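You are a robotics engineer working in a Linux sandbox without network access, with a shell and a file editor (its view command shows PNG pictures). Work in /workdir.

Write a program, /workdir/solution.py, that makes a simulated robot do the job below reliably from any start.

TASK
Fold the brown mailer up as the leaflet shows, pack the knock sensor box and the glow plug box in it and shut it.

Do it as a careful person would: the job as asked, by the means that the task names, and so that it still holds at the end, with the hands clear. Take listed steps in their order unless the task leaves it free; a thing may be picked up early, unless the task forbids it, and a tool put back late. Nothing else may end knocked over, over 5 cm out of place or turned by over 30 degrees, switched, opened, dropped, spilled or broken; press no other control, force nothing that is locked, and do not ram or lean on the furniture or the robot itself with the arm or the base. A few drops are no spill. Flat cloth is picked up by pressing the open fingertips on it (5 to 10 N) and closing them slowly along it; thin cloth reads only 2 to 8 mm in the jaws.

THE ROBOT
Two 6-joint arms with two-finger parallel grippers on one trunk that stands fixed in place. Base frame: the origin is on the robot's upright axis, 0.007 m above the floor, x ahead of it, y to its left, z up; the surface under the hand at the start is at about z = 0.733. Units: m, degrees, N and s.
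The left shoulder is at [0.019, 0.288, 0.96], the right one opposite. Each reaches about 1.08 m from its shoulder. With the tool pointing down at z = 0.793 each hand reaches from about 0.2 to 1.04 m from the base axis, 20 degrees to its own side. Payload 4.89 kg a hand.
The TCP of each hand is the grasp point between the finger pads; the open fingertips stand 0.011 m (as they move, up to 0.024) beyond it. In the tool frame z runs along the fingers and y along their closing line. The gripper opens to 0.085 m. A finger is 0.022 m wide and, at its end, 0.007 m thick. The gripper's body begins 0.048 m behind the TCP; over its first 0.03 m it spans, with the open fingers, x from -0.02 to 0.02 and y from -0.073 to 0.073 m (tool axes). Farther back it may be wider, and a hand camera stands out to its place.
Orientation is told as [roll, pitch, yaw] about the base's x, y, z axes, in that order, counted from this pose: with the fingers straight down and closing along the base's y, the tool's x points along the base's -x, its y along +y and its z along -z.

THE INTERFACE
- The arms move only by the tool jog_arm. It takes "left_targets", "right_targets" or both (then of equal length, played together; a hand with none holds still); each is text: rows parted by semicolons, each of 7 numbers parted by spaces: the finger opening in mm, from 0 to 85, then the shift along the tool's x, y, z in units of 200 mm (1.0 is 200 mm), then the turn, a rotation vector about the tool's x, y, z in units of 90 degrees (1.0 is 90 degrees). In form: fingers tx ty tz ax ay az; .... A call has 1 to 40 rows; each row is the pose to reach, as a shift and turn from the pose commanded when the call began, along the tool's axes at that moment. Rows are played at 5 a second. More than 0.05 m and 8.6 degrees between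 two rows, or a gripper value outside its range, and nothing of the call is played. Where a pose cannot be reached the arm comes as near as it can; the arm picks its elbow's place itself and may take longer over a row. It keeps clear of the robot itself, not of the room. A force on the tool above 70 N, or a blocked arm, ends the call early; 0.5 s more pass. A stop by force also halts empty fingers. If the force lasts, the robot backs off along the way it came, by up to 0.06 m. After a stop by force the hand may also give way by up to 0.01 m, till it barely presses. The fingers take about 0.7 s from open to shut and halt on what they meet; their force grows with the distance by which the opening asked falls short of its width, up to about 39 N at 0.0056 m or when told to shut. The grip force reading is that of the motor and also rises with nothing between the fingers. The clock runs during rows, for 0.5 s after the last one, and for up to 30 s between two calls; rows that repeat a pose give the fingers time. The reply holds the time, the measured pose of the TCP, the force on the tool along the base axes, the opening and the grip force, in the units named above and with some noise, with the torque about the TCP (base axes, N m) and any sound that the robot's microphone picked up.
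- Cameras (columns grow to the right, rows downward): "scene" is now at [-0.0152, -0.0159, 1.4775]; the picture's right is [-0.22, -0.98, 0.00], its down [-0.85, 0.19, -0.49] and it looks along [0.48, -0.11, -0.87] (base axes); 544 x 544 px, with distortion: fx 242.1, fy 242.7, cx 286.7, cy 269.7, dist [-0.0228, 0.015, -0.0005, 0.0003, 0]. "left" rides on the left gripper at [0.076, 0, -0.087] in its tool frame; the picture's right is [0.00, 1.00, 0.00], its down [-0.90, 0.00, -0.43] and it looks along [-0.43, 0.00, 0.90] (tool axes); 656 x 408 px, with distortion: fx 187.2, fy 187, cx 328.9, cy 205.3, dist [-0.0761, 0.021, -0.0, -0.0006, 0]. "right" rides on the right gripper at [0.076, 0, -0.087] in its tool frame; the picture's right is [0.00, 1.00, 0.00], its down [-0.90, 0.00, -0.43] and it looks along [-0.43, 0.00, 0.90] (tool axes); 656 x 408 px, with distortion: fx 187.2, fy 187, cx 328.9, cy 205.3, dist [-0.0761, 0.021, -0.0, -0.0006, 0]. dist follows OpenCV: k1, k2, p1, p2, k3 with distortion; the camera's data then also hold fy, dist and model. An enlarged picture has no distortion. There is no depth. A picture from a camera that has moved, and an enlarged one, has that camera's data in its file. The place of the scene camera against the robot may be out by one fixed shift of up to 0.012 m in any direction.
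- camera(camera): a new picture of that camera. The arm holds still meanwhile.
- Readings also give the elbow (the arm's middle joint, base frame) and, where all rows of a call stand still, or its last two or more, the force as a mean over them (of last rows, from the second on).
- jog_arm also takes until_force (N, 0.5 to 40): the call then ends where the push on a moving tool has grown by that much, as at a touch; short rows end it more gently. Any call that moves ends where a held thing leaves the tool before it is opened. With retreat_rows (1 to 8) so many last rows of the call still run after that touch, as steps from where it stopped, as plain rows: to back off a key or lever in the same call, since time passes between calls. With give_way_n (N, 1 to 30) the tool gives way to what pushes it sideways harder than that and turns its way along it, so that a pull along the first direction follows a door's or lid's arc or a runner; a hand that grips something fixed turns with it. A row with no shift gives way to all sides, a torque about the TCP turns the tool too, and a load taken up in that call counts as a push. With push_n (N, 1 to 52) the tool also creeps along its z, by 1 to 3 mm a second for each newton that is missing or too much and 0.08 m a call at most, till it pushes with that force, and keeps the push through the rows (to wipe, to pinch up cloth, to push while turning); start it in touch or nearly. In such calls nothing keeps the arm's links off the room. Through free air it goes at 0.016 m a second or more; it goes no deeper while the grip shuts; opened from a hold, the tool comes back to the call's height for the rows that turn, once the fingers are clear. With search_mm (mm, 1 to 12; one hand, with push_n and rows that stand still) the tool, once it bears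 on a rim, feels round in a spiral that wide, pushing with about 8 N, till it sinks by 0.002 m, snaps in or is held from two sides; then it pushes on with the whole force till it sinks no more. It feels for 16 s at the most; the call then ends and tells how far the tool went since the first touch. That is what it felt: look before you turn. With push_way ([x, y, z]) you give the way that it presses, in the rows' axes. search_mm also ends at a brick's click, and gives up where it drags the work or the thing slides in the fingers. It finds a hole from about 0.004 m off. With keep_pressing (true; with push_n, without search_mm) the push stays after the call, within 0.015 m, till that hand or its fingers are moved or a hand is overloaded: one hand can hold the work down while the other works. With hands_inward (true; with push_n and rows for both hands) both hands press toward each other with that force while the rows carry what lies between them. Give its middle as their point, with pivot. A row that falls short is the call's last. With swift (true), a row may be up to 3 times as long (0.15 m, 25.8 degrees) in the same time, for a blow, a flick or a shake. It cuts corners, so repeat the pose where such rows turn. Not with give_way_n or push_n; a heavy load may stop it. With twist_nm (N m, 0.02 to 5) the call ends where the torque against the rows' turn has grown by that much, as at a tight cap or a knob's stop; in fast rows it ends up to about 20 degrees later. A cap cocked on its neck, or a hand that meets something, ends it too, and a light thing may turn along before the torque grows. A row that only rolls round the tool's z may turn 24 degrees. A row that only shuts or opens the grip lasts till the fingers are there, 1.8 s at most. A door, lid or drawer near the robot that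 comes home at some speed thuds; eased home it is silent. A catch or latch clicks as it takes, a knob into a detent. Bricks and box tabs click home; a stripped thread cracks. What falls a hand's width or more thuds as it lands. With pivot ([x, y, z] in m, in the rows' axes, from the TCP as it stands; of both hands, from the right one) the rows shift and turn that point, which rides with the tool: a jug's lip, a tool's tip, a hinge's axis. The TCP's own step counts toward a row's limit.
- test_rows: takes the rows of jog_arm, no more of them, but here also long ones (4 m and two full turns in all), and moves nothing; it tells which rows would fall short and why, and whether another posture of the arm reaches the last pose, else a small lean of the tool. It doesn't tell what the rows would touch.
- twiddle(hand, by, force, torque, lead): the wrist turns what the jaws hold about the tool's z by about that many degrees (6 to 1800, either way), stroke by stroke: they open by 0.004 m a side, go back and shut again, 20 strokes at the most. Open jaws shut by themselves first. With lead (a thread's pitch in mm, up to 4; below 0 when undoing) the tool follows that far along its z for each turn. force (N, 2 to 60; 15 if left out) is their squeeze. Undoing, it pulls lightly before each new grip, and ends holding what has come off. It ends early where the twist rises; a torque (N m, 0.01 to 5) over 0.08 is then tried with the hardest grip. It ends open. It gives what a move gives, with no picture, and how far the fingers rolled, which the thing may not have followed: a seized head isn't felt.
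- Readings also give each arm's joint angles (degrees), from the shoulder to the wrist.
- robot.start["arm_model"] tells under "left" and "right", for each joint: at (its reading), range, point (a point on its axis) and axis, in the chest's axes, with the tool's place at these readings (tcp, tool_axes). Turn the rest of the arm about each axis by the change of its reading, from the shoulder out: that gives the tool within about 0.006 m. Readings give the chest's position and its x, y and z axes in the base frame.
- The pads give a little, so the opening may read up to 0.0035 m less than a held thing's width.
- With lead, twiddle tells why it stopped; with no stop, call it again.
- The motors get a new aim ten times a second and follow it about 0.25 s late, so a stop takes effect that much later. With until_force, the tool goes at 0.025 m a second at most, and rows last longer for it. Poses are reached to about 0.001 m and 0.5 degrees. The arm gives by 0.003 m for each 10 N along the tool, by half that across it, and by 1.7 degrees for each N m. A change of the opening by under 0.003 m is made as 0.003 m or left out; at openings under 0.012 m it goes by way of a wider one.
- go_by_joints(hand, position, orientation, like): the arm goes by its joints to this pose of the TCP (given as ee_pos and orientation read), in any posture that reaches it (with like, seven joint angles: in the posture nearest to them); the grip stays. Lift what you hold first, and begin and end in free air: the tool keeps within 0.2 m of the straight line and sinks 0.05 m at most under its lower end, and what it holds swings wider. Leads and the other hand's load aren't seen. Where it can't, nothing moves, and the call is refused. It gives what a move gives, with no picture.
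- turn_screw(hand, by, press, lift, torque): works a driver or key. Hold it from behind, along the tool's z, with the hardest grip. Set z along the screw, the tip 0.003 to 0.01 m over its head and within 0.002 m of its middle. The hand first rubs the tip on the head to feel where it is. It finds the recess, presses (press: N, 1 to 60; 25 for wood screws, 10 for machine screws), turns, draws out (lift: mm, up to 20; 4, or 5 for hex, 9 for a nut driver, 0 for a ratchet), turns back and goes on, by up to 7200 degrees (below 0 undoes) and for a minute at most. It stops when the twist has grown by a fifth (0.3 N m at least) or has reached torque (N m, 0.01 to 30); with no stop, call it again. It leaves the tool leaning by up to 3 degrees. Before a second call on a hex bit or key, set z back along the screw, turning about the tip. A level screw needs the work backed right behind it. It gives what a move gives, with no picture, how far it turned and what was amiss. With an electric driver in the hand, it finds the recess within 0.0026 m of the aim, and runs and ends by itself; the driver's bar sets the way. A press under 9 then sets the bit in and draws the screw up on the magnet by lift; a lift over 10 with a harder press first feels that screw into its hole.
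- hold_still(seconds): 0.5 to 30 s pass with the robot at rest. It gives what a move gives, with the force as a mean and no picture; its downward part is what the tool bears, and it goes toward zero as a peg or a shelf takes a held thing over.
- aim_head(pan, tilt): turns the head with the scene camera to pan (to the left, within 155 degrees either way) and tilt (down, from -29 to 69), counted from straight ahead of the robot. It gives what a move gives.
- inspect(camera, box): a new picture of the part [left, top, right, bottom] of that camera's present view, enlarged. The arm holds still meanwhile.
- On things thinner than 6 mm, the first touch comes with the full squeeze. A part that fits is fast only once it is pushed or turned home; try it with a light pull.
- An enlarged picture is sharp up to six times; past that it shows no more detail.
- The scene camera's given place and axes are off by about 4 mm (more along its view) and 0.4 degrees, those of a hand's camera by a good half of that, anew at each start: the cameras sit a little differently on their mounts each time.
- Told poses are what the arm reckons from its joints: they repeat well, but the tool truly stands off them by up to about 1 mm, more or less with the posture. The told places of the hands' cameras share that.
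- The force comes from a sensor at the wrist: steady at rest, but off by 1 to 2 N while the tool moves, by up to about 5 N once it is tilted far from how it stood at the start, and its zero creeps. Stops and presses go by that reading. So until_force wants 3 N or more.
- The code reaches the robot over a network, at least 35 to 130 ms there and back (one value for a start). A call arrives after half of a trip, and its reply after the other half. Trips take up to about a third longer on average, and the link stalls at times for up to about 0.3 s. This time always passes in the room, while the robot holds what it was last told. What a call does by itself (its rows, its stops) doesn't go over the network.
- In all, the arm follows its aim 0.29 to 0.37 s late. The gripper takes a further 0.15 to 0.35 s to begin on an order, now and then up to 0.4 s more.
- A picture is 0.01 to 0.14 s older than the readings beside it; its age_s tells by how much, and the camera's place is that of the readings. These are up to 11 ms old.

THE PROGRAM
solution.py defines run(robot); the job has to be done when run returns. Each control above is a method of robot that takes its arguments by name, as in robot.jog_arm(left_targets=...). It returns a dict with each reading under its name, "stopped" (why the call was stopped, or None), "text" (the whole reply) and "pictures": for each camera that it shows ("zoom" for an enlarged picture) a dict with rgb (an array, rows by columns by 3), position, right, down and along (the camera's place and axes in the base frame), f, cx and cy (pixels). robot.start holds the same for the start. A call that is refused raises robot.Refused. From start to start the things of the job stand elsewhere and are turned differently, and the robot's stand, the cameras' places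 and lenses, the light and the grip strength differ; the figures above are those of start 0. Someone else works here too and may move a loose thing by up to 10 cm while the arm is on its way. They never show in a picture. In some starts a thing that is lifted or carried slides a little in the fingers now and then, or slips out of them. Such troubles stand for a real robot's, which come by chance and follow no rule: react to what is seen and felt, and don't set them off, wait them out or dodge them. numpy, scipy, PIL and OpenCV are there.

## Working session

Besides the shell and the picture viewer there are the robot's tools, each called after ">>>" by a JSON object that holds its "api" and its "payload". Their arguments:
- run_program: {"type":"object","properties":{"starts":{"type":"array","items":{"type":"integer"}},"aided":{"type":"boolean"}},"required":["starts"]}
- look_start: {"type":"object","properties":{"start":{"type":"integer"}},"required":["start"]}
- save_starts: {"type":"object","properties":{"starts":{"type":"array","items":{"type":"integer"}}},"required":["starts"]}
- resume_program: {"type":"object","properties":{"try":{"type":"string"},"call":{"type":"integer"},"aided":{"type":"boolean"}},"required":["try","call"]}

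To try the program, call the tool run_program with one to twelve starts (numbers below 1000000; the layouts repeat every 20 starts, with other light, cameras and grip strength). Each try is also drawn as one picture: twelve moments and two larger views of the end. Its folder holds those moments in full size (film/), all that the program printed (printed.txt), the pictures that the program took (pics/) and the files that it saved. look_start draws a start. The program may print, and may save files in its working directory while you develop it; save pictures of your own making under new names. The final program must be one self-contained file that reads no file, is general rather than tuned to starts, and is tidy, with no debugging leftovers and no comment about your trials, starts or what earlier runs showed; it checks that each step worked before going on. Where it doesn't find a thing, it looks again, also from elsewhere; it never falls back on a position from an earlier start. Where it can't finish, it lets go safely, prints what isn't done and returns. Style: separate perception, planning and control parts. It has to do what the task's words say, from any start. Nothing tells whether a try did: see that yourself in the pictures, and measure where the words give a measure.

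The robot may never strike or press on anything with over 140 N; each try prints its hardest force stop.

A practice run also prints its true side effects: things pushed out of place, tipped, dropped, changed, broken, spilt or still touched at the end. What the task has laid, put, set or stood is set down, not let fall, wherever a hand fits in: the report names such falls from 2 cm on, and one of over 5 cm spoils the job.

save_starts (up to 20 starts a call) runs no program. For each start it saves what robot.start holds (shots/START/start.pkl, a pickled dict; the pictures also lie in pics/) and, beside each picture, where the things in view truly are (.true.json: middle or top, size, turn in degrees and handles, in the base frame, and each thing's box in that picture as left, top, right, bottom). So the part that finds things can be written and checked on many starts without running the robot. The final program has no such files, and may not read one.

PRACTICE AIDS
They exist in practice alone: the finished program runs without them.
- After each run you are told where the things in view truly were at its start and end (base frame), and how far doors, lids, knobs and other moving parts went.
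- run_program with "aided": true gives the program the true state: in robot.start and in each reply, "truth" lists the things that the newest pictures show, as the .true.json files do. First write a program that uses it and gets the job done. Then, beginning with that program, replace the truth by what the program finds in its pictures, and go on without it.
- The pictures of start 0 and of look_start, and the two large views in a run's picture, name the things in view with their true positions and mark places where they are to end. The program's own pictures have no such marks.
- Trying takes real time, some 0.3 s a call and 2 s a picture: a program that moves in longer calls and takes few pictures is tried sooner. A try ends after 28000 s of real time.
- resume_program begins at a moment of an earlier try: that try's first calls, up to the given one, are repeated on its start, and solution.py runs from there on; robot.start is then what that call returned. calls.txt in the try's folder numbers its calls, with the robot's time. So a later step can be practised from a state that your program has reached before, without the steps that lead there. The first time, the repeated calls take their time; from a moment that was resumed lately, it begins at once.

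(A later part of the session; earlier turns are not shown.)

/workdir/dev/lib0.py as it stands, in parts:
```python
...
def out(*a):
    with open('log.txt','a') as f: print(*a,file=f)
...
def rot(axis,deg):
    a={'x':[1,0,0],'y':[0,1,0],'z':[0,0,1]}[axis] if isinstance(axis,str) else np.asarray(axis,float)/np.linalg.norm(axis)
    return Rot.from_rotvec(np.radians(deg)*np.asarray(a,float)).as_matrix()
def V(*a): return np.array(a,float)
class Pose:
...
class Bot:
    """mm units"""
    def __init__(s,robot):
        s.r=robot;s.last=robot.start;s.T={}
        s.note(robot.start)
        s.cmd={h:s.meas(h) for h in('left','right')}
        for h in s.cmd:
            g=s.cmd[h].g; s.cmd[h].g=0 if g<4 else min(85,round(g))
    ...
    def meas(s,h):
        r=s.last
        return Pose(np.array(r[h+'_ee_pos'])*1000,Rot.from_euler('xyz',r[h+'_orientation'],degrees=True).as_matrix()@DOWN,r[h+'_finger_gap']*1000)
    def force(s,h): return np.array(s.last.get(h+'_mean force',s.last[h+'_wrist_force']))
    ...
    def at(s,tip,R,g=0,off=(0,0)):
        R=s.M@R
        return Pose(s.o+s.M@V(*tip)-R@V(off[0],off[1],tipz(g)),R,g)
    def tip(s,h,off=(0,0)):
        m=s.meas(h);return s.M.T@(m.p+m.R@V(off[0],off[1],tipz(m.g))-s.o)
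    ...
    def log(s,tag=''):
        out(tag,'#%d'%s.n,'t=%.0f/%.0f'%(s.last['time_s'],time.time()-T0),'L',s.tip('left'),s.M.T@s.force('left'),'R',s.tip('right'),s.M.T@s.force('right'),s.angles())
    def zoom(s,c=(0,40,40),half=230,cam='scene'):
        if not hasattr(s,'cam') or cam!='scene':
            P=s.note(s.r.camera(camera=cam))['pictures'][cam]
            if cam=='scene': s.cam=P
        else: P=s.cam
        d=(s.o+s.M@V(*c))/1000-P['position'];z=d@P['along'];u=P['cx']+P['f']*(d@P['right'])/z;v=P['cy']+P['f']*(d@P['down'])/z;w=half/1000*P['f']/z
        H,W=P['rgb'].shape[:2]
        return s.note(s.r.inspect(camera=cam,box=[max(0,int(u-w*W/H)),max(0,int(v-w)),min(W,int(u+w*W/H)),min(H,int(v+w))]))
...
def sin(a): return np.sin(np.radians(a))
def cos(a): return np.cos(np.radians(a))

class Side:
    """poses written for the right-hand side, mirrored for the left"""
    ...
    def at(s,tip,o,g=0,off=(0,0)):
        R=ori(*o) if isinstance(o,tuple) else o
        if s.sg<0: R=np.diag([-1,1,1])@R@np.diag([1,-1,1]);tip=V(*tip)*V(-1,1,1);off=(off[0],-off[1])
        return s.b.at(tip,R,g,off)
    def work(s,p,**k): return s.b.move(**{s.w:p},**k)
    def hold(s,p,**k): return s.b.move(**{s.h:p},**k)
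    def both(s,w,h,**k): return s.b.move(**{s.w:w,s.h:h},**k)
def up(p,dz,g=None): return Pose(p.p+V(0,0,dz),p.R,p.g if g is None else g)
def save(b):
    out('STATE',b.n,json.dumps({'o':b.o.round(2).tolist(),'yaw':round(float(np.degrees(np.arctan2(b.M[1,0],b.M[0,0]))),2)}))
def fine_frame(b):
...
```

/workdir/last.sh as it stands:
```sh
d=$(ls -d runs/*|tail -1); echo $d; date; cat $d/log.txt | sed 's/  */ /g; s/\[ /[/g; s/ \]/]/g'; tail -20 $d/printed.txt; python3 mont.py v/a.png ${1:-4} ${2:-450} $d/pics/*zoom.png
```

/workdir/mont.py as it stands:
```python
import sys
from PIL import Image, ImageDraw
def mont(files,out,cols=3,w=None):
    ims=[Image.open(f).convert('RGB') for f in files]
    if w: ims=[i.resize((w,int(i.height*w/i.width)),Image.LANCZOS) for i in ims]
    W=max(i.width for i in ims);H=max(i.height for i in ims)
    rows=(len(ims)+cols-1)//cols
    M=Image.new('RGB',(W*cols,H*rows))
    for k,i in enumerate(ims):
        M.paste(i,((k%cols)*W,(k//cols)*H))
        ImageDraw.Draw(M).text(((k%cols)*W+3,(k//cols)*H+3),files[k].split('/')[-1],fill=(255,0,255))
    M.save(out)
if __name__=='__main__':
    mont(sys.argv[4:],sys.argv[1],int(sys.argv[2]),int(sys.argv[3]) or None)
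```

View /workdir/start0/pics/000_scene.png

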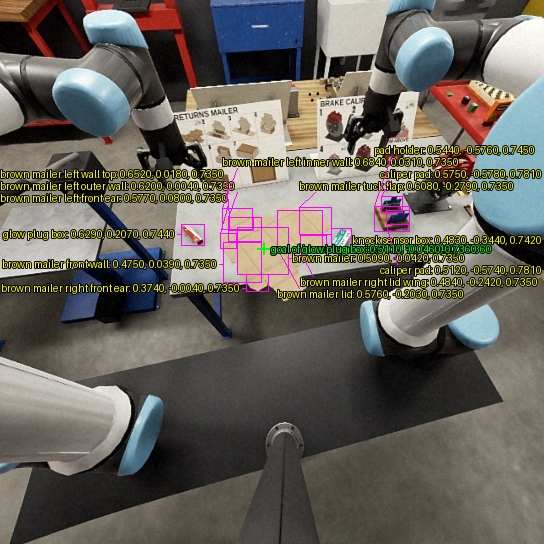

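```bash
cd /workdir && ls v shots/9 shots/9/pics pics | head -100; cat top.py; cat runs/011*/log.txt | cut -c1-260; echo; cat runs/012*/log.txt | cut -c1-260
```

```text
pics:

shots/9:
pics
start.pkl

shots/9/pics:
000_left.json
000_left.png
000_left.true.json
000_right.json
000_right.png
000_right.true.json
000_scene.json
000_scene.png
000_scene.true.json

v:
a.png
all.png
import pickle,numpy as np,cv2,json
def proj(P,X):
    d=X-P['position'];z=d@P['along'];x=d@P['right']/z;y=d@P['down']/z
    k=P.get('dist',np.zeros(5));r=x*x+y*y;f=1+k[0]*r+k[1]*r*r
    return P['cx']+P['f']*(x*f+2*k[2]*x*y+k[3]*(r+2*x*x)),P['cy']+P.get('fy',P['f'])*(y*f+k[2]*(r+2*y*y)+2*k[3]*x*y)
ims=[]
for s in range(20):
    d=pickle.load(open(f'shots/{s}/start.pkl','rb'));P=d['pictures']['scene']
    Y,X=np.meshgrid(np.arange(.65,-.8,-.003),np.arange(1.15,.1,-.003))
    u,v=proj(P,np.stack([X,Y,X*0+.74],-1))
    o=cv2.remap(P['rgb'][...,::-1].copy(),u.astype('f4'),v.astype('f4'),cv2.INTER_CUBIC)
    for x in np.arange(.2,1.1,.1):
        for y in np.arange(-.7,.65,.1): cv2.circle(o,(int((.65-y)/.003),int((1.15-x)/.003)),2 if abs(x-.5)<.01 or abs(y)<.01 else 1,(255,0,255),-1)
    cv2.putText(o,str(s),(5,20),0,.7,(0,255,0),2);ims.append(o)
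cv2.imwrite('v/a.png',np.vstack([np.hstack(ims[i:i+4]) for i in range(0,20,4)]))
shifted #4 t=7/12 L [-1.2 15.4 40.4] [-0.3 -0.6 -0.3] R [248.8 -10.6 199.6] [-0.2  0.2 -0.1]  | [0.5 0.3 2. ] -81.0 0
hold #5 t=9/15 L [-19.    9.8   3.5] [-0.3 -5.6 24.2] R [  21.3 -134.4    0.8] [0.  0.3 0.2]  | [0.5 0.3 2. ] -81.0 0
edge #6 t=11/20 L [-20.1  11.9   3.6] [-2.7 -1.1 22.9] R [  22.3 -126.7    0.6] [ 2.2 -8.7  1.5]  | [-0.2  2.5  2. ] -80.0 0
front #7 t=16/29 L [-20.1  12.1   3.6] [-2.5 -1.  23.2] R [ 21.8 -57.4  59.4] [ 0.1 -0.4 -0.2]  | [-0.1  3.5  2. ] -80.0 0
off #8 t=16/31 L [-20.1  12.1   3.6] [-2.9 -0.4 22.9] R [ 21.7 -57.8  96.1] [ 0.1  0.1 -0.2]  | [-0.1  3.5  2. ] -80.0 0
at tuck #9 t=21/38 L [-20.1  12.1   3.6] [-2.4 -0.7 23.1] R [ 14.5 295.8   1.1] [-0.2  0.5  0.7]  | [-0.1  3.5  2. ] -80.0 0
edge #10 t=22/41 L [-20.   12.    3.6] [-2.4 -0.6 23. ] R [ 15.1 286.6   3.2] [-0.4  2.8  3.8]  | [-0.1  3.5  2. ] -80.0 0
tuck #11 t=27/48 L [-20.   12.    3.6] [-2.3 -0.6 23.3] R [ 15.1 226.2  52.7] [-0.4  0.3 -0.1]  | [-0.1  3.5  2. ] -80.0 0
off #12 t=28/50 L [-20.   12.    3.6] [-2.7 -0.8 22.6] R [ 14.9 226.5  71.2] [-0.1  0.1 -0.2]  | [-0.1  3.5  2. ] -80.0 0
around #13 t=30/53 L [-20.   12.    3.6] [-2.4 -0.8 23.4] R [ 14.4 244.7  24.1] [-0.  -0.1  0.4]  | [-0.1  3.5  2. ] -80.0 0
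grip 0.0 #14 t=32/57 L [-20.   12.    3.6] [-2.3 -0.7 23.1] R [ 14.7 231.1  24. ] [ 0.1  0.2 -0.1]  | [-0.1  3.5  2. ] -80.0 0
20 #15 t=34/60 L [-20.   12.    3.6] [-2.3 -0.6 23. ] R [ 15.1 218.1  83. ] [ 0.1 -0.1 -0.2]  | [-0.1  3.5  2. ] -80.0 0
85 #16 t=37/66 L [-20.   12.    3.6] [-2.2 -0.6 22.9] R [ 14.6  63.8 194.3] [ 0.5 -0.2  0.1]  | [-0.1  3.5  2. ] -80.0 0
45 #19 t=39/71 L [-19.9  12.    3.6] [-1.9 -1.3 23.4] R [ 15.2 175.7 145.4] [0.3 0.1 0.4]  | [-0.1  3.5  2. ] -80.0 0
off #20 t=41/73 L [-19.9  12.    3.6] [-2.6 -0.5 23. ] R [ 14.5 166.7 203.2] [-0.1 -0.2  0.1]  | [-0.1  3.5  2. ] -80.0 0
STATE 20 {"o": [468.6, 23.4, 730.0], "yaw": -81.04}
hold B #22 t=48/83 L [-140.3    0.2    3.4] [ 0.9 -6.3 26.7] R [  21.6 -121.1   35.2] [-0.2 -0.4  0.7]  | [0.9 3.3 2. ] -80.0 0
130 #24 t=67/111 L [-140.3    0.3    3.4] [ 0.8 -5.8 26.3] R [ 21.8 -33.5  44.7] [-0.1 -0.3  0.2]  | [0.9 3.3 2. ] -80.0 0
off #25 t=69/114 L [-140.3    0.3    3.4] [ 0.7 -5.8 26.1] R [ 22.1 -96.1  48.4] [0.  0.1 0.1]  | [0.9 3.3 2. ] -80.0 0
147 #26 t=74/122 L [-140.3    0.3    3.4] [ 0.7 -5.6 26.3] R [ 22.2 -22.2  29. ] [-0.1 -0.2  0.5]  | [0.9 3.3 2. ] -80.0 0
off #27 t=77/127 L [-140.3    0.4    3.4] [ 0.2 -4.1 27.2] R [ 22.1 -88.5 252.4] [-0.2 -0.2 -0.1]  | [0.9 3.3 2. ] -80.0 0
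behind #28 t=81/133 L [-140.3    0.4    3.4] [-0.1 -4.4 27.3] R [  0.  239.5 135.4] [-0.  -0.2  0.3]  | [0.9 3.3 2. ] -80.0 0
90 #30 t=84/140 L [-140.3    0.3    3.4] [-0.  -3.4 26.6] R [ -0.5  63.8 171.8] [-0.1  0.2  0.1]  | [0.9 3.3 2. ] -80.0 0
130 #31 t=87/144 L [-140.3    0.4    3.4] [ 0.3 -3.9 26.8] R [ -0.4 -38.8 125.5] [ 0.1 -0.1  0.4]  | [0.9 3.3 2. ] -80.0 0
155 #32 t=89/147 L [-140.3    0.4    3.4] [ 0.2 -3.9 26.8] R [ -0.4 -81.9  70.9] [-0.2 -0.1  0.1]  | [0.9 3.3 2. ] -80.0 0
off #34 t=94/155 L [-140.3    0.5    3.4] [ 0.3 -4.4 27.1] R [ -0.  143.6 139.8] [-0.3 -0.1  0.2]  | [0.9 3.3 2. ] -80.0 0
STATE 35 {"o": [468.6, 23.4, 730.0], "yaw": -81.04}

slide #8 t=15/19 L [-212.2  -95.8    0.1] [ 6.9 -1.6 13.6] R [212.3 117.2   0.1] [-6.2  0.7  9.9]  | [0.1 0.4 2. ] -81.0 0
slide #17 t=29/39 L [-206.8  124.     2.2] [ 6.3 -2.6 10.3] R [ 207.2 -102.7    2.2] [-6.4  0.5 12.2]  | [0.1 0.4 2. ] -81.0 0
slide #26 t=45/60 L [-201.9  -96.     5.7] [ 9.9 -3.6 16.4] R [202.5 117.3   5.8] [-6.6  0.9 11.6]  | [0.1 0.4 2. ] -81.0 0
```

```bash
cd /workdir && python3 - <<'E'
import pickle
d=pickle.load(open('shots/9/start.pkl','rb'))
print(d.keys())
for h in('left','right'):
    m=d['arm_model'][h];print({k:(v.round(3).tolist() if hasattr(v,'round') else v) for k,v in m.items()})
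E
cat >> dev/lib0.py <<'E'

def compliance(b,h):
    m=b.model[h];q=b.last[h+'_joint angles'];R=np.eye(3);t=np.zeros(3);P=[];A=[]
    for i in range(7):
        p=R@m['point'][i]+t;a=R@m['axis'][i];P.append(p);A.append(a)
        D=rot(a,q[i]-m['at'][i]);R=D@R;t=D@(t-p)+p
    J=np.cross(A,R@m['tcp']+t-np.array(P))
    return J.T@np.diag([.47,.43,0,.28,.07,-.37,0])@J+.27*np.eye(3)
def load(b,h,pose,F): return Pose(pose.p+compliance(b,h)@b.M@V(*F),pose.R,pose.g)
def _mir(s,v): return V(*v)*V(s.sg,1,1)
Side.m=_mir
Side.lw=lambda s,p,F: load(s.b,s.w,p,s.m(F))
Side.lh=lambda s,p,F: load(s.b,s.h,p,s.m(F))
Side.tip=lambda s,off=(0,0): s.m(s.b.tip(s.w,(off[0],off[1]*s.sg)))
Side.force=lambda s: s.m(s.b.M.T@s.b.force(s.w))
def ang(b,n): return b.T['brown mailer '+n]['now']
E
sed -i "s/s.r=robot;s.last=robot.start;s.T={}/s.r=robot;s.last=robot.start;s.T={};s.model=robot.start.get('arm_model')/" dev/lib0.py
cat > dev/st.py <<'E'
Z=V(0,0,1)
def edge_lift(S,hinge,u,r,o,E,end,N=14):
    b=S.b;hinge=V(*hinge);u=V(*u)
    def P(a,r): return S.at(hinge+r*(cos(a)*u+sin(a)*Z),o,off=E)
    S.work([up(P(0,r+9),8),S.lw(P(0,r+9),-3*Z)],wait=1);b.log('table')
    hinge[2]=S.tip(E)[2]
    S.work(S.lw(P(0,r),-10*u-1.5*Z),step=5,wait=2);b.log('edge')
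    hinge+=u*((S.tip(E)-hinge)@u-r);out('   hinge',hinge)
    def L(a):
        e=cos(a)*u+sin(a)*Z;t=cos(a)*Z-sin(a)*u
        return S.lw(P(a,r),-np.interp(a,[30,90],[N,9])*e+np.interp(a,[0,12,30,90],[0,250,250,150])/r*t)
    S.work([L(a) for a in np.r_[0,2,4,7,10,np.arange(15,end+1,5)]],wait=1);b.log('lifted')
def front(b,sg=1):
    S=Side(b,sg)
    H=S.at((-20,45,3),(150,30,150),off=(11,0));o=(0,6,-90);E=(0,-6.5);X=30
    S.both(S.at((X,-130,60),o,off=E),up(H,60))
    S.hold([up(H,8)]);S.hold([H,S.lh(H,(0,-6,-35))],step=8,wait=1);b.log('hold')
    edge_lift(S,(X,-56.5,1.3),(0,-1,0),63,o,E,90)
    o=(0,0,0)
    S.work([S.at((X,-62,85),o),S.at((X,-80,80),o,70)],wait=3);b.log('off')
    if ang(b,'front wall')<20: raise SystemExit
    S.work([S.at((X,-80,30),o,70),S.at((X,-56.5,30),o,40),S.at((X,-56.5,30),o,0)],step=10,wait=3);b.log('grip %.1f'%b.meas(S.w).g)
    S.hold([H,up(H,120),S.at((-300,0,200),(180,0,0))])
    return S,X
def carry(b,S,X,o2,yaw2):
    G=lambda z: S.at((X,-56.5,30+z),(0,0,0))
    a=G(50);b.o=V(*o2,b.o[2]);b.M=rot('z',yaw2)
    S.work([a,G(50)],step=15,turn=5);b.log('carried');b.zoom()
    S.work([G(8),G(0)],step=10,wait=1);b.log('down')
    S.work([S.at((X,-56.5,30),(0,0,0),30),S.at((X,-75,30),(0,0,0),70),S.at((X,-75,90),(0,0,0),70)],step=10);b.log('let go');fine_frame(b)
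def front_over(b):
    S=Side(b,1)
    H=S.at((-45,15,3),(-90,30,180),off=(0,6.5));E=(-11,0);X=45;o=(-90,0,0)
    def Q(a,r=52): return S.at((X,-56.5-r*cos(a)-1.5*sin(a),1.5+r*sin(a)-1.5*cos(a)),o,off=E)
    back=S.at((X,-120,30),o,off=E)
    S.both([up(back,60),back],[up(H,100),up(H,8)]);S.hold([H,S.lh(H,(0,5,-35))],step=8,wait=1);b.log('hold')
    S.work([Q(60,40)]+[Q(a) for a in range(80,141,10)]+[S.lw(Q(148),(0,4,-12))],step=10,wait=2);b.log('148')
    S.work([Q(130),Q(110),Q(90),Q(70),up(Q(70),70)],step=20);b.log('off')
def back(b):
    S=Side(b,1)
    o=(0,6,90);E=(0,6.5);X=0
    S.work([S.at((120,0,130),(-45,0,0)),S.at((X,295,60),o,off=E)])
    edge_lift(S,(X,228.9,1.3),(0,1,0),56.6,o,E,90)
    def G(th,ph,g=0,r=22): return S.at((X,56.5+172.4*cos(th)+r*cos(ph),1.5+172.4*sin(th)+r*sin(ph)),(0,90-ph,90),g)
    o=(0,0,0)
    S.work([S.at((X,234,75),o),S.at((X,250,70),o,60)],wait=3);b.log('off')
    if ang(b,'tuck flap')<20: raise SystemExit
    S.work([S.at((X,250,24),o,60),G(0,90,30),G(0,90)],step=10,wait=3);b.log('grip %.1f'%b.meas('right').g)
    S.work([G(t,90+t*.3) for t in range(4,21,4)],wait=2);b.log('20')
    S.work([G(t,90+t*.3) for t in range(25,71,5)],wait=2);b.log('70');b.zoom()
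    S.work([G(t,90+t*.3) for t in range(70,34,-7)]);b.log('35')
    S.work([G(35,100,40)]*3+[G(35,100,40,80)]);b.log('off')
def back_over(b):
    S=Side(b,1)
    H=S.at((-185,0,3),(180,15,180),off=(11,0));o=(0,0,0)
    S.hold([up(b.meas(S.h),100),up(H,90),up(H,8)]);S.hold([H,S.lh(H,(0,0,-30))],step=8,wait=1);b.log('hold')
    def B(a,r=160): return S.at((0,56.5+r*cos(a)+1.5*sin(a),1.5+r*sin(a)-1.5*cos(a)),o,off=(0,6.5))
    S.work([S.at((0,250,200),o),S.at((0,250,70),(0,20,90))]);b.log('behind');b.zoom()
    o=(0,25,90)
    S.work([B(a,r) for a,r in((30,170),(45,165),(60,160),(75,160),(90,160))],step=15);b.log('90');b.zoom()
    o=(0,0,0)
    S.work([B(a) for a in range(100,131,10)],step=15,wait=2);b.log('130')
    S.work([B(a) for a in range(140,156,5)],step=15,wait=2);b.log('155');b.zoom()
    S.work([B(a) for a in range(150,109,-10)],step=25);o=(0,25,90)
    S.work([B(a) for a in range(100,59,-10)],step=25);b.log('off');b.zoom()
E
cat > dev/e6.py <<'E'
def run(robot):
    b=Bot(robot);fine_frame(b);save(b)
    S,X=front(b);carry(b,S,X,(b.o+b.M@V(0,-65,0))[:2],-84);save(b)
    front_over(b);save(b);back(b);save(b);back_over(b);save(b)
E
cat dev/lib0.py dev/st.py dev/e6.py > solution.py
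```

```text
dict_keys(['stopped', 'text', 'time_s', 'left_ee_pos', 'left_orientation', 'left_wrist_force', 'left_ft_torque', 'left_finger_gap', 'left_gripper_force', 'left_joint angles', 'left_elbow', 'right_ee_pos', 'right_orientation', 'right_wrist_force', 'right_ft_torque', 'right_finger_gap', 'right_gripper_force', 'right_joint angles', 'right_elbow', 'chest position', 'chest axes', 'head pan, tilt', 'pictures', 'arm_model'])
{'at': [1.32, 18.45, 0.0, 80.21, 98.67, 90.07, 1.37], 'range': [[-170.0, 170.0], [-95.0, 112.0], [0.0, 0.0], [2.0, 164.0], [-66.0, 273.0], [-170.0, 170.0], [-175.0, 175.0]], 'point': [[0.06, 0.42, 0.0], [0.0568, 0.282, 0.0], [0.0568, 0.282, 0.0], [0.1943, 0.4099, 0.4032], [0.5817, 0.401, 0.3441], [0.5788, 0.274, 0.3441], [0.6788, 0.2719, 0.2442]], 'axis': [[0.0, 0.0, -1.0], [0.023, 0.9997, 0.0], [0.0, 0.0, 0.0], [0.023, 0.9997, 0.0], [-0.023, -0.9997, 0.0], [0.9997, -0.023, 0.0002], [-0.0002, -0.0013, 1.0]], 'slides': [False, False, False, False, False, False, False], 'tcp': [0.6788, 0.2721, 0.1021], 'tool_axes': [[-1.0, -0.001, -0.0002], [-0.001, 1.0, 0.0013], [0.0002, 0.0013, -1.0]]}
{'at': [10.01, 13.51, 0.0, 86.82, 100.34, 89.99, 10.02], 'range': [[-170.0, 170.0], [-95.0, 112.0], [0.0, 0.0], [2.0, 164.0], [-66.0, 273.0], [-170.0, 170.0], [-175.0, 175.0]], 'point': [[0.06, -0.42, 0.0], [0.036, -0.2841, 0.0], [0.036, -0.2841, 0.0], [0.1566, -0.3958, 0.4132], [0.5363, -0.3288, 0.3429], [0.5142, -0.2037, 0.3429], [0.6127, -0.1863, 0.2429]], 'axis': [[0.0, 0.0, 1.0], [-0.1739, 0.9848, 0.0], [0.0, 0.0, 0.0], [-0.1739, 0.9848, 0.0], [0.1739, -0.9848, 0.0], [-0.9848, -0.1739, -0.0001], [0.0001, 0.0002, -1.0]], 'slides': [False, False, False, False, False, False, False], 'tcp': [0.6127, -0.1863, 0.1009], 'tool_axes': [[-1.0, 0.0002, -0.0001], [0.0002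, 1.0, 0.0002], [0.0001, 0.0002, -1.0]]}
```

>>> {"api": "run_program", "payload": {"starts": [9], "aided": true}}

```text
start 9: the program crashed; ended at 5 s after 3 calls; force stops 0; side effects: none; picture: runs/013_start9/film.png
truly, at the start (base frame, m): brown mailer middle [0.519, 0.032, 0.732], turned -81.0 degrees; knock sensor box middle [0.517, -0.268, 0.739], turned 13.0 degrees; brown mailer inside top [0.523, 0.033, 0.733], turned -81.0 degrees; glow plug box middle [0.469, 0.327, 0.741], turned 121.0 degrees; brown mailer right inner wall middle [0.547, -0.155, 0.732], turned to 0.0 degrees (shut 90.0, open 0.0); brown mailer right wall top middle [0.542, -0.121, 0.732], turned to 0.0 degrees (shut 90.0, open 0.0); brown mailer left lid wing middle [0.676, 0.158, 0.732], turned to 0.0 degrees (shut 90.0, open 0.0); brown mailer right back ear middle [0.621, -0.064, 0.732], turned to 0.0 degrees (shut 90.0, open 0.0); brown mailer right outer wall middle [0.537, -0.087, 0.732], turned to -0.0 degrees (shut 90.0, open 0.0); brown mailer left back ear middle [0.588, 0.154, 0.732], turned to 0.0 degrees (shut 90.0, open 0.0); brown mailer right lid wing middle [0.707, -0.041, 0.732], turned to 0.0 degrees (shut 90.0, open 0.0); brown mailer right front ear middle [0.45, -0.09, 0.732], turned to -0.0 degrees (shut 90.0, open 0.0); brown mailer left inner wall middle [0.49, 0.219, 0.732], turned to 0.0 degrees (shut 90.0, open 0.0); brown mailer left wall top middle [0.495, 0.185, 0.732], turned to 0.0 degrees (shut 90.0, open 0.0); leaflet middle [0.922, 0.088, 0.863], turned -89.0 degrees; brown mailer lid middle [0.691, 0.058, 0.732], turned to -0.0 degrees (shut 90.0, open 0.0)
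truly, at the end (base frame, m): brown mailer middle [0.519, 0.032, 0.732], turned -81.0 degrees; knock sensor box middle [0.517, -0.268, 0.739], turned 13.0 degrees; brown mailer inside top [0.523, 0.033, 0.733], turned -81.0 degrees; glow plug box middle [0.469, 0.327, 0.741], turned 121.0 degrees; brown mailer back wall middle [0.606, 0.045, 0.732], turned to -0.0 degrees (shut 90.0, open 0.0); brown mailer front wall middle [0.432, 0.019, 0.732], turned to 0.0 degrees (shut 90.0, open 0.0); brown mailer left back ear middle [0.588, 0.154, 0.732], turned to 0.0 degrees (shut 90.0, open 0.0); brown mailer left outer wall middle [0.5, 0.151, 0.732], turned to -0.0 degrees (shut 90.0, open 0.0); brown mailer right front ear middle [0.45, -0.09, 0.732], turned to -0.0 degrees (shut 90.0, open 0.0); brown mailer lid middle [0.691, 0.058, 0.732], turned to -0.0 degrees (shut 90.0, open 0.0); brown mailer right back ear middle [0.621, -0.064, 0.732], turned to 0.0 degrees (shut 90.0, open 0.0); brown mailer left wall top middle [0.495, 0.185, 0.732], turned to 0.0 degrees (shut 90.0, open 0.0); brown mailer right outer wall middle [0.537, -0.087, 0.732], turned to -0.0 degrees (shut 90.0, open 0.0); brown mailer left lid wing middle [0.676, 0.158, 0.732], turned to 0.0 degrees (shut 90.0, open 0.0); brown mailer left front ear middle [0.416, 0.127, 0.732], turned to -0.0 degrees (shut 90.0, open 0.0); brown mailer left inner wall middle [0.49, 0.219, 0.732], turned to 0.0 degrees (shut 90.0, open 0.0)
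truly, parts that move: brown mailer right inner wall turns from 90 (shut) to 0 (open) degrees: 0 at the start, 0 to 0 on the way, 0 at the end; brown mailer right wall top turns from 90 (shut) to 0 (open) degrees: 0 at the start, 0 to 0 on the way, 0 at the end; brown mailer left lid wing turns from 90 (shut) to 0 (open) degrees: 0 at the start, 0 to 0 on the way, 0 at the end; brown mailer right back ear turns from 90 (shut) to 0 (open) degrees: 0 at the start, 0 to 0 on the way, 0 at the end; brown mailer right outer wall turns from 90 (shut) to 0 (open) degrees: -0 at the start, -0 to -0 on the way, -0 at the end; brown mailer left back ear turns from 90 (shut) to 0 (open) degrees: 0 at the start, 0 to 0 on the way, 0 at the end; brown mailer right lid wing turns from 90 (shut) to 0 (open) degrees: 0 at the start, 0 to 0 on the way, 0 at the end; brown mailer right front ear turns from 90 (shut) to 0 (open) degrees: -0 at the start, -0 to -0 on the way, -0 at the end
solution.py:11: RuntimeWarning: invalid value encountered in divide
  a={'x':[1,0,0],'y':[0,1,0],'z':[0,0,1]}[axis] if isinstance(axis,str) else np.asarray(axis,float)/np.linalg.norm(axis)
Traceback (most recent call last):
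  File "solution.py", line 211, in run
    S,X=front(b);carry(b,S,X,(b.o+b.M@V(0,-65,0))[:2],-84);save(b)
        ~~~~~^^^
  File "solution.py", line 160, in front
    S.hold([up(H,8)]);S.hold([H,S.lh(H,(0,-6,-35))],step=8,wait=1);b.log('hold')
                      ~~~~~~^^^^^^^^^^^^^^^^^^^^^^^^^^^^^^^^^^^^^^
  File "solution.py", line 106, in hold
    def hold(s,p,**k): return s.b.move(**{s.h:p},**k)
                              ~~~~~~~~^^^^^^^^^^^^^^^
  File "solution.py", line 62, in move
    r=s.note(s.r.jog_arm(**{h+'_targets':s.text(h,rows[h][i:i+40]) for h in rows},**kw))
             ~~~~~~~~~~~^^^^^^^^^^^^^^^^^^^^^^^^^^^^^^^^^^^^^^^^^^^^^^^^^^^^^^^^^^^^^^^
Refused: targets must be text of numbers, spaces and semicolons
```

```bash
cd /workdir && sh last.sh 3 500
```

```text
runs/013_start9
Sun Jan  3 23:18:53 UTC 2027
STATE 0 {"o": [518.6, 32.06, 730.0], "yaw": -81.3}
  File "solution.py", line 211, in run
    S,X=front(b);carry(b,S,X,(b.o+b.M@V(0,-65,0))[:2],-84);save(b)
        ~~~~~^^^
  File "solution.py", line 160, in front
    S.hold([up(H,8)]);S.hold([H,S.lh(H,(0,-6,-35))],step=8,wait=1);b.log('hold')
                      ~~~~~~^^^^^^^^^^^^^^^^^^^^^^^^^^^^^^^^^^^^^^
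  File "solution.py", line 106, in hold
    def hold(s,p,**k): return s.b.move(**{s.h:p},**k)
                              ~~~~~~~~^^^^^^^^^^^^^^^
  File "solution.py", line 62, in move
    r=s.note(s.r.jog_arm(**{h+'_targets':s.text(h,rows[h][i:i+40]) for h in rows},**kw))
             ~~~~~~~~~~~^^^^^^^^^^^^^^^^^^^^^^^^^^^^^^^^^^^^^^^^^^^^^^^^^^^^^^^^^^^^^^^
           ~~~~~~~~~~~~^^
Refused: targets must be text of numbers, spaces and semicolonsTraceback (most recent call last):
  File "/workdir/mont.py", line 14, in <module>
    mont(sys.argv[4:],sys.argv[1],int(sys.argv[2]),int(sys.argv[3]) or None)
    ~~~~^^^^^^^^^^^^^^^^^^^^^^^^^^^^^^^^^^^^^^^^^^^^^^^^^^^^^^^^^^^^^^^^^^^^
  File "/workdir/mont.py", line 4, in mont
    ims=[Image.open(f).convert('RGB') for f in files]
         ~~~~~~~~~~^^^
    fp = builtins.open(filename, "rb")
FileNotFoundError: [Errno 2] No such file or directory: 'runs/013_start9/pics/*zoom.png'
```

```bash
cd /workdir && sed -i "s/D=rot(a,q\[i\]-m\['at'\]\[i\])/D=Rot.from_rotvec(a*np.radians(q[i]-m['at'][i])).as_matrix()/" dev/lib0.py && cat dev/lib0.py dev/st.py dev/e6.py > solution.py
cat > mock.py <<'E'
import pickle,json,sys,os,numpy as np,runpy
from scipy.spatial.transform import Rotation as Rot
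D=np.diag([-1.,1,-1])
class Mock:
    class Refused(Exception): pass
    def __init__(s,n=9):
        s.start=pickle.load(open(f'/workdir/shots/{n}/start.pkl','rb'));s.st=dict(s.start)
        t=json.load(open(f'/workdir/shots/{n}/pics/000_scene.true.json'));t=t if isinstance(t,list) else t['things']
        have={x['name'] for x in t};m=[x for x in t if x['name']=='brown mailer'][0]
        for k in['front wall','back wall','lid','tuck flap']+[a+' '+b for a in('left','right') for b in('front ear','back ear','outer wall','wall top','inner wall','lid wing')]:
            if 'brown mailer '+k not in have: t.append({'name':'brown mailer '+k,'centre':m['centre'],'pivot':m['centre'],'now':0})
        for x in t:
            if 'now' in x: x['now']=80
        s.start['truth']=s.st['truth']=t
    def jog_arm(s,**k):
        for h in('left','right'):
            if h+'_targets' in k:
                r=np.array([x.split() for x in k[h+'_targets'].split(';')],float);assert np.isfinite(r).all() and len(r)<=40 and r[:,0].min()>=0 and r[:,0].max()<=85
                R=Rot.from_euler('xyz',s.st[h+'_orientation'],degrees=True).as_matrix()@D
                s.st[h+'_ee_pos']=np.array(s.st[h+'_ee_pos'])+R@r[-1,1:4]*.2
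                s.st[h+'_orientation']=Rot.from_matrix(R@Rot.from_rotvec(r[-1,4:]*np.pi/2).as_matrix()@D).as_euler('xyz',degrees=True);s.st[h+'_finger_gap']=r[-1,0]/1000
        s.st['time_s']+=len(r)*.2+.6
        return dict(s.st,text='')
    def __getattr__(s,n): return lambda **k: dict(s.st,text='')
if __name__=='__main__':
    os.makedirs('/tmp/mock',exist_ok=True);os.chdir('/tmp/mock');m=Mock();runpy.run_path('/workdir/solution.py')['run'](m);print('mock ok',round(m.st['time_s']))
E
python3 mock.py
```

```text
mock ok 86
```

>>> {"api": "run_program", "payload": {"starts": [9], "aided": true}}

```text
start 9: the program ran to its end; ended at 16 s after 7 calls; force stops 0; side effects: return box is still touched; picture: runs/014_start9/film.png
truly, at the start (base frame, m): brown mailer middle [0.519, 0.032, 0.732], turned -81.0 degrees; knock sensor box middle [0.517, -0.268, 0.739], turned 13.0 degrees; brown mailer inside top [0.523, 0.033, 0.733], turned -81.0 degrees; glow plug box middle [0.469, 0.327, 0.741], turned 121.0 degrees; brown mailer right inner wall middle [0.547, -0.155, 0.732], turned to 0.0 degrees (shut 90.0, open 0.0); brown mailer right wall top middle [0.542, -0.121, 0.732], turned to 0.0 degrees (shut 90.0, open 0.0); brown mailer left lid wing middle [0.676, 0.158, 0.732], turned to 0.0 degrees (shut 90.0, open 0.0); brown mailer right back ear middle [0.621, -0.064, 0.732], turned to 0.0 degrees (shut 90.0, open 0.0); brown mailer right outer wall middle [0.537, -0.087, 0.732], turned to -0.0 degrees (shut 90.0, open 0.0); brown mailer left back ear middle [0.588, 0.154, 0.732], turned to 0.0 degrees (shut 90.0, open 0.0); brown mailer right lid wing middle [0.707, -0.041, 0.732], turned to 0.0 degrees (shut 90.0, open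 0.0); brown mailer right front ear middle [0.45, -0.09, 0.732], turned to -0.0 degrees (shut 90.0, open 0.0); brown mailer left inner wall middle [0.49, 0.219, 0.732], turned to 0.0 degrees (shut 90.0, open 0.0); brown mailer left wall top middle [0.495, 0.185, 0.732], turned to 0.0 degrees (shut 90.0, open 0.0); leaflet middle [0.922, 0.088, 0.863], turned -89.0 degrees; brown mailer lid middle [0.691, 0.058, 0.732], turned to -0.0 degrees (shut 90.0, open 0.0)
truly, at the end (base frame, m): brown mailer middle [0.519, 0.032, 0.732], turned -81.0 degrees; knock sensor box middle [0.517, -0.268, 0.739], turned 13.0 degrees; brown mailer inside top [0.522, 0.033, 0.733], turned -81.0 degrees; glow plug box middle [0.469, 0.327, 0.741], turned 121.0 degrees; brown mailer back wall middle [0.606, 0.045, 0.732], turned to 0.0 degrees (shut 90.0, open 0.0); brown mailer front wall middle [0.432, 0.019, 0.732], turned to -0.0 degrees (shut 90.0, open 0.0); brown mailer left back ear middle [0.587, 0.154, 0.732], turned to 0.0 degrees (shut 90.0, open 0.0); brown mailer left outer wall middle [0.5, 0.151, 0.732], turned to 0.0 degrees (shut 90.0, open 0.0); brown mailer right front ear middle [0.45, -0.09, 0.732], turned to 0.0 degrees (shut 90.0, open 0.0); brown mailer lid middle [0.691, 0.059, 0.732], turned to -0.0 degrees (shut 90.0, open 0.0); brown mailer right back ear middle [0.621, -0.063, 0.732], turned to 0.0 degrees (shut 90.0, open 0.0); brown mailer left wall top middle [0.495, 0.185, 0.732], turned to -0.0 degrees (shut 90.0, open 0.0); brown mailer right outer wall middle [0.537, -0.087, 0.732], turned to 0.0 degrees (shut 90.0, open 0.0); brown mailer left lid wing middle [0.676, 0.158, 0.732], turned to 0.0 degrees (shut 90.0, open 0.0); brown mailer left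 front ear middle [0.416, 0.127, 0.732], turned to 0.0 degrees (shut 90.0, open 0.0); brown mailer left inner wall middle [0.49, 0.219, 0.732], turned to -0.0 degrees (shut 90.0, open 0.0)
truly, parts that move: brown mailer right inner wall turns from 90 (shut) to 0 (open) degrees: 0 at the start, 0 to 0 on the way, 0 at the end; brown mailer right wall top turns from 90 (shut) to 0 (open) degrees: 0 at the start, 0 to 0 on the way, -0 at the end; brown mailer left lid wing turns from 90 (shut) to 0 (open) degrees: 0 at the start, 0 to 0 on the way, 0 at the end; brown mailer right back ear turns from 90 (shut) to 0 (open) degrees: 0 at the start, 0 to 0 on the way, 0 at the end; brown mailer right outer wall turns from 90 (shut) to 0 (open) degrees: -0 at the start, -0 to -0 on the way, 0 at the end; brown mailer left back ear turns from 90 (shut) to 0 (open) degrees: 0 at the start, 0 to 0 on the way, 0 at the end; brown mailer right lid wing turns from 90 (shut) to 0 (open) degrees: 0 at the start, 0 to 0 on the way, 0 at the end; brown mailer right front ear turns from 90 (shut) to 0 (open) degrees: -0 at the start, -0 to -0 on the way, 0 at the end
```

```bash
cd /workdir && sh last.sh 3 500
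```

```text
runs/014_start9
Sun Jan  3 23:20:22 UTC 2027
STATE 0 {"o": [518.6, 32.06, 730.0], "yaw": -81.3}
hold #3 t=6/7 L [-11.7 39.2 7.9] [-0.4 1.4 36.5] R [29.5 -137.1 59.6] [0. 0.2 -0.2] | [0.1 0.4 2.] -81.0 0
table #4 t=8/11 L [-11.7 39.2 7.9] [0.1 1.2 36.3] R [29.6 -135.2 0.4] [0.5 0.3 2.4] | [0.1 0.4 2.] -81.0 0
edge #5 t=10/14 L [-11.6 39.2 7.9] [-0. 1.5 36.] R [30. -122.3 2.3] [0. -2.7 4.1] | [0.1 0.4 2.] -81.0 0
 hinge [30. -52.8 1.1]
lifted #6 t=15/24 L [-11.7 39.2 7.9] [-0. 1.1 36.4] R [30.4 -59.3 60.5] [0.2 -0.3 0.2] | [0.1 0.4 2.] -81.0 0
off #7 t=16/27 L [-11.7 39.2 7.9] [-0.1 1.2 36.3] R [29.5 -80.6 80.1] [-0. -0.3 -0.2] | [0.1 0.4 2.] -81.0 0Traceback (most recent call last):
  File "/workdir/mont.py", line 14, in <module>
    mont(sys.argv[4:],sys.argv[1],int(sys.argv[2]),int(sys.argv[3]) or None)
    ~~~~^^^^^^^^^^^^^^^^^^^^^^^^^^^^^^^^^^^^^^^^^^^^^^^^^^^^^^^^^^^^^^^^^^^^
  File "/workdir/mont.py", line 4, in mont
    ims=[Image.open(f).convert('RGB') for f in files]
         ~~~~~~~~~~^^^
    fp = builtins.open(filename, "rb")
FileNotFoundError: [Errno 2] No such file or directory: 'runs/014_start9/pics/*zoom.png'
```

```bash
cd /workdir && python3 - <<'E'
s=open('dev/st.py').read()
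s=s.replace("o=(0,6,-90);E=(0,-6.5);X=30","o=(-90,3.5,-90);E=(-11,0);X=30")
s=s.replace("""    o=(0,0,0)
    S.work([S.at((X,-62,85),o),S.at((X,-80,80),o,70)],wait=3)""","""    a=S.at((X,-60,85),o,off=E);o=(0,0,0)
    S.work([a,S.at((X,-80,80),o,70)],wait=3)""")
s=s.replace("o=(0,6,90);E=(0,6.5);X=0","o=(-90,3.5,90);E=(11,0);X=0").replace("S.at((120,0,130),(-45,0,0))","S.at((100,0,130),(-90,0,0))")
s=s.replace("""    o=(0,0,0)
    S.work([S.at((X,234,75),o),""","""    a=S.at((X,232,78),o,off=E);o=(0,0,0)
    S.work([a,""")
open('dev/st.py','w').write(s)
E
sed -i 's#; python3 mont.py#; ls $d/pics/*zoom.png >/dev/null 2>\&1 \&\& python3 mont.py#' last.sh
cat dev/lib0.py dev/st.py dev/e6.py > solution.py; python3 mock.py
```

```text
mock ok 90
```

>>> {"api": "run_program", "payload": {"starts": [9], "aided": true}}

```text
start 9: the program ran to its end; ended at 100 s after 41 calls; force stops 0; side effects: return box left inner is still touched; picture: runs/015_start9/film.png
truly, at the start (base frame, m): brown mailer middle [0.519, 0.032, 0.732], turned -81.0 degrees; knock sensor box middle [0.517, -0.268, 0.739], turned 13.0 degrees; brown mailer inside top [0.523, 0.033, 0.733], turned -81.0 degrees; glow plug box middle [0.469, 0.327, 0.741], turned 121.0 degrees; brown mailer right inner wall middle [0.547, -0.155, 0.732], turned to 0.0 degrees (shut 90.0, open 0.0); brown mailer right wall top middle [0.542, -0.121, 0.732], turned to 0.0 degrees (shut 90.0, open 0.0); brown mailer left lid wing middle [0.676, 0.158, 0.732], turned to 0.0 degrees (shut 90.0, open 0.0); brown mailer right back ear middle [0.621, -0.064, 0.732], turned to 0.0 degrees (shut 90.0, open 0.0); brown mailer right outer wall middle [0.537, -0.087, 0.732], turned to -0.0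 degrees (shut 90.0, open 0.0); brown mailer left back ear middle [0.588, 0.154, 0.732], turned to 0.0 degrees (shut 90.0, open 0.0); brown mailer right lid wing middle [0.707, -0.041, 0.732], turned to 0.0 degrees (shut 90.0, open 0.0); brown mailer right front ear middle [0.45, -0.09, 0.732], turned to -0.0 degrees (shut 90.0, open 0.0); brown mailer left inner wall middle [0.49, 0.219, 0.732], turned to 0.0 degrees (shut 90.0, open 0.0); brown mailer left wall top middle [0.495, 0.185, 0.732], turned to 0.0 degrees (shut 90.0, open 0.0); leaflet middle [0.922, 0.088, 0.863], turned -89.0 degrees; brown mailer lid middle [0.691, 0.058, 0.732], turned to -0.0 degrees (shut 90.0, open 0.0)
truly, at the end (base frame, m): brown mailer middle [0.473, 0.025, 0.732], turned -85.0 degrees; knock sensor box middle [0.517, -0.268, 0.739], turned 13.0 degrees; brown mailer inside top [0.477, 0.025, 0.733], turned -85.0 degrees; glow plug box middle [0.469, 0.327, 0.741], turned 121.0 degrees; brown mailer left inner wall middle [0.455, 0.213, 0.732], turned to 0.3 degrees (shut 90.0, open 0.0); brown mailer left wall top middle [0.459, 0.179, 0.732], turned to -0.2 degrees (shut 90.0, open 0.0); brown mailer left outer wall middle [0.462, 0.145, 0.732], turned to -0.0 degrees (shut 90.0, open 0.0); brown mailer left front ear middle [0.395, 0.128, 0.76], turned to -9.8 degrees (shut 90.0, open 0.0); brown mailer left back ear middle [0.549, 0.143, 0.732], turned to 0.1 degrees (shut 90.0, open 0.0); brown mailer lid middle [0.647, 0.042, 0.732], turned to 0.2 degrees (shut 90.0, open 0.0); brown mailer tuck flap middle [0.72, 0.049, 0.754], turned to 49.6 degrees (shut 90.0, open 0.0); brown mailer back wall middle [0.561, 0.033, 0.732], turned to -0.0 degrees (shut 90.0, open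 0.0); brown mailer left lid wing middle [0.638, 0.141, 0.732], turned to 0.0 degrees (shut 90.0, open 0.0); brown mailer right lid wing middle [0.657, -0.058, 0.732], turned to 0.0 degrees (shut 90.0, open 0.0); brown mailer front wall middle [0.409, 0.019, 0.762], turned to 75.0 degrees (shut 90.0, open 0.0); brown mailer right back ear middle [0.57, -0.076, 0.732], turned to 0.0 degrees (shut 90.0, open 0.0)
truly, parts that move: brown mailer right inner wall turns from 90 (shut) to 0 (open) degrees: 0 at the start, 0 to 0 on the way, 0 at the end; brown mailer right wall top turns from 90 (shut) to 0 (open) degrees: 0 at the start, 0 to 0 on the way, -0 at the end; brown mailer left lid wing turns from 90 (shut) to 0 (open) degrees: 0 at the start, 0 to 0 on the way, 0 at the end; brown mailer right back ear turns from 90 (shut) to 0 (open) degrees: 0 at the start, 0 to 0 on the way, 0 at the end; brown mailer right outer wall turns from 90 (shut) to 0 (open) degrees: -0 at the start, -0 to 0.1 on the way, 0.1 at the end; brown mailer left back ear turns from 90 (shut) to 0 (open) degrees: 0 at the start, 0 to 0.1 on the way, 0.1 at the end; brown mailer right lid wing turns from 90 (shut) to 0 (open) degrees: 0 at the start, 0 to 0 on the way, 0 at the end; brown mailer right front ear turns from 90 (shut) to 0 (open) degrees: -0 at the start, -27.3 to -0 on the way, -9.8 at the end
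```

```bash
cd /workdir && sh last.sh 3 500
```

```text
runs/015_start9
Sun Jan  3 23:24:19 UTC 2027
STATE 0 {"o": [518.6, 32.06, 730.0], "yaw": -81.3}
hold #3 t=6/7 L [-11.4 39.8 8.] [-0.5 1.4 36.5] R [30. -141.6 59.5] [-0.2 0. -0.2] | [0.1 0.4 2.] -81.0 0
table #4 t=8/10 L [-11.4 39.8 8.] [-0.3 1.4 36.2] R [29.7 -140.8 0.8] [0.2 -1. 3.4] | [0.1 0.4 2.] -81.0 0
edge #5 t=10/15 L [-11.3 39.9 8.] [-0.1 1.7 35.9] R [30. -130.1 0.9] [-0.7 -7.9 1.8] | [0.1 0.4 2.] -81.0 0
 hinge [30. -56.2 1.5]
lifted #6 t=15/27 L [-11.6 40.1 8.] [0.5 4.8 35.2] R [30.5 -67.4 63.3] [0.5 -3.3 8.4] fw=89 | [0.1 0.4 2.] -81.0 0
off #7 t=19/34 L [-11.6 40. 8.] [0.5 4.3 35.5] R [29.7 -80.1 80.6] [-0.1 0.1 0.1] fw=43 | [0.1 0.4 2.] -81.0 0
grip 3.0 #8 t=22/40 L [-11.6 40. 8.] [0.5 4. 35.6] R [29.8 -56.1 30.] [-0.3 0.4 -0.] fw=90 | [0.1 0.4 2.] -81.0 0
carried #10 t=27/56 L [-303. 51. 200.5] [-0. 0.6 0.1] R [30.1 -56.4 80.] [0.4 0.5 -0.3] bw=4 fw=77 | [1.1 -1.5 39.] -84.0 13
down #13 t=29/61 L [-303. 51. 200.6] [0. 0.4 -0.2] R [29.7 -56.3 30.5] [0.3 0.3 1.] fw=90 | [0.3 0.6 2.] -84.0 0
let go #14 t=32/65 L [-302.9 51. 200.6] [-0.1 0.6 -0.2] R [30. -75.4 90.4] [-0.1 -0.1 -0.1] fw=50 | [0.7 23.7 2.] -84.0 0
STATE 14 {"o": [478.2, 24.0, 730.0], "yaw": -83.88}
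hold #16 t=38/71 L [-39.3 14.8 3.5] [1.3 -3.7 27.] R [44.9 -131.4 30.4] [-0.3 0.3 0.4] fw=50 | [-0. -0.2 2.] -84.0 0
148 #17 t=42/80 L [-39.3 14.8 3.5] [1.3 -2.9 26.5] R [45. -24.6 30.7] [2. -8.7 14.8] fw=147 lfe=-27 rfe=-27 | [-0. -0.2 2.] -84.0 0
off #18 t=44/85 L [-39.3 14.9 3.5] [1.1 -3.3 27.] R [45.2 -86.8 120.6] [0.2 0.2 -0.2] fw=75 lfe=-10 rfe=-10 | [-0. -0.2 2.] -84.0 0
STATE 18 {"o": [478.2, 24.0, 730.0], "yaw": -83.88}
table #20 t=49/93 L [-39.3 14.9 3.5] [1. -3.5 26.7] R [0.3 304.9 0.8] [0.2 -1. 4.9] fw=75 lfe=-10 tf=1 | [-0. -0.2 2.] -84.0 0
edge #21 t=51/97 L [-39.4 14.9 3.5] [1.2 -4. 27.5] R [-0.7 297. 0.6] [0.6 11.6 1.5] fw=75 lfe=-10 tf=1 | [-0. -0.2 2.] -84.0 0
 hinge [0. 229.4 1.5]
lifted #22 t=56/109 L [-41.7 12.4 3.4] [-6.6 -11.2 28.8] R [-0.2 238.5 52.3] [0.8 2.7 0.8] fw=75 lfe=-10 l=1 tf=87 | [-1.5 -5.1 2.] -85.0 0
off #23 t=60/116 L [-41.5 12.5 3.5] [-6.4 -10.9 29.] R [-0.3 249.7 70.3] [-1.2 1.8 0.8] bw=2 fw=75 lfe=-10 l=6 tf=92 | [-1.5 -5.1 2.] -85.0 0
grip 34.6 #24 t=68/131 L [-41.4 12.6 3.5] [-6. -10.3 28.8] R [0.5 229. 26.6] [-0.6 2.2 3.4] fw=75 lfe=-10 tf=79 | [-1.5 -5.1 2.] -85.0 0
20 #25 t=70/135 L [-41.4 12.7 3.5] [-5.9 -10.2 28.8] R [0.1 215.9 83.4] [0.3 0.7 -0.6] bw=11 fw=75 lfe=-10 l=9 tf=65 | [-1.5 -5.1 2.] -85.0 0
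70 #26 t=73/140 L [-41.4 12.8 3.5] [-5.7 -9.9 28.7] R [0.1 107. 185.1] [0.7 -0. -0.1] fw=75 lfe=-10 rfe=-10 | [-1.5 -5.1 2.] -85.0 0
35 #28 t=75/144 L [-41.3 12.8 3.5] [-5.5 -10.1 28.8] R [0. 193.2 122.9] [0.1 -0.4 0.2] fw=75 lfe=-10 tf=50 | [-1.5 -5.1 2.] -85.0 0
off #29 t=78/148 L [-41.3 12.9 3.5] [-5.7 -9.9 28.9] R [-0.3 183.7 178.8] [0.1 -0.1 -0.2] fw=75 lfe=-10 rfe=-10 | [-1.5 -5.1 2.] -85.0 0
STATE 29 {"o": [478.2, 24.0, 730.0], "yaw": -83.88}
hold #31 t=83/154 L [-174.2 0.1 5.2] [0.4 -1.6 27.1] R [-0.1 183.8 178.8] [0.4 0.2 -0.1] fw=75 lfe=-10 tf=50 | [-1.5 -5.1 2.] -85.0 0
behind #32 t=85/157 L [-174.1 0.1 5.2] [-0. -2.1 28.5] R [-0.7 250.2 69.9] [-0.3 -0.4 0.6] fw=75 lfe=-10 tf=50 | [-1.5 -5.1 2.] -85.0 0
90 #34 t=89/163 L [-174.2 0.1 5.2] [0.4 -1. 26.5] R [-0.4 64.9 158.8] [-0.5 -0.2 0.] fw=75 lfe=-10 | [-1.5 -5.1 2.] -85.0 0
130 #36 t=92/168 L [-174.2 0.1 5.1] [0.2 -1.3 27.2] R [0.2 -38.5 124.5] [-0. 0.1 0.1] fw=75 lfe=-10 rfe=-10 | [-1.5 -5.1 2.] -85.0 0
155 #37 t=94/171 L [-174.2 0.1 5.1] [0.2 -1.4 27.2] R [0. -81.1 70.5] [-0.2 0. 0.3] fw=75 lfe=-10 rfe=-10 | [-1.5 -5.1 2.] -85.0 0
off #40 t=100/180 L [-174.2 0.1 5.1] [0. -1.6 27.3] R [-0. 143.7 136.1] [-0.5 -0.1 0.3] fw=75 lfe=-10 tf=50 | [-1.5 -5.1 2.] -85.0 0
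STATE 41 {"o": [478.2, 24.0, 730.0], "yaw": -83.88}
```

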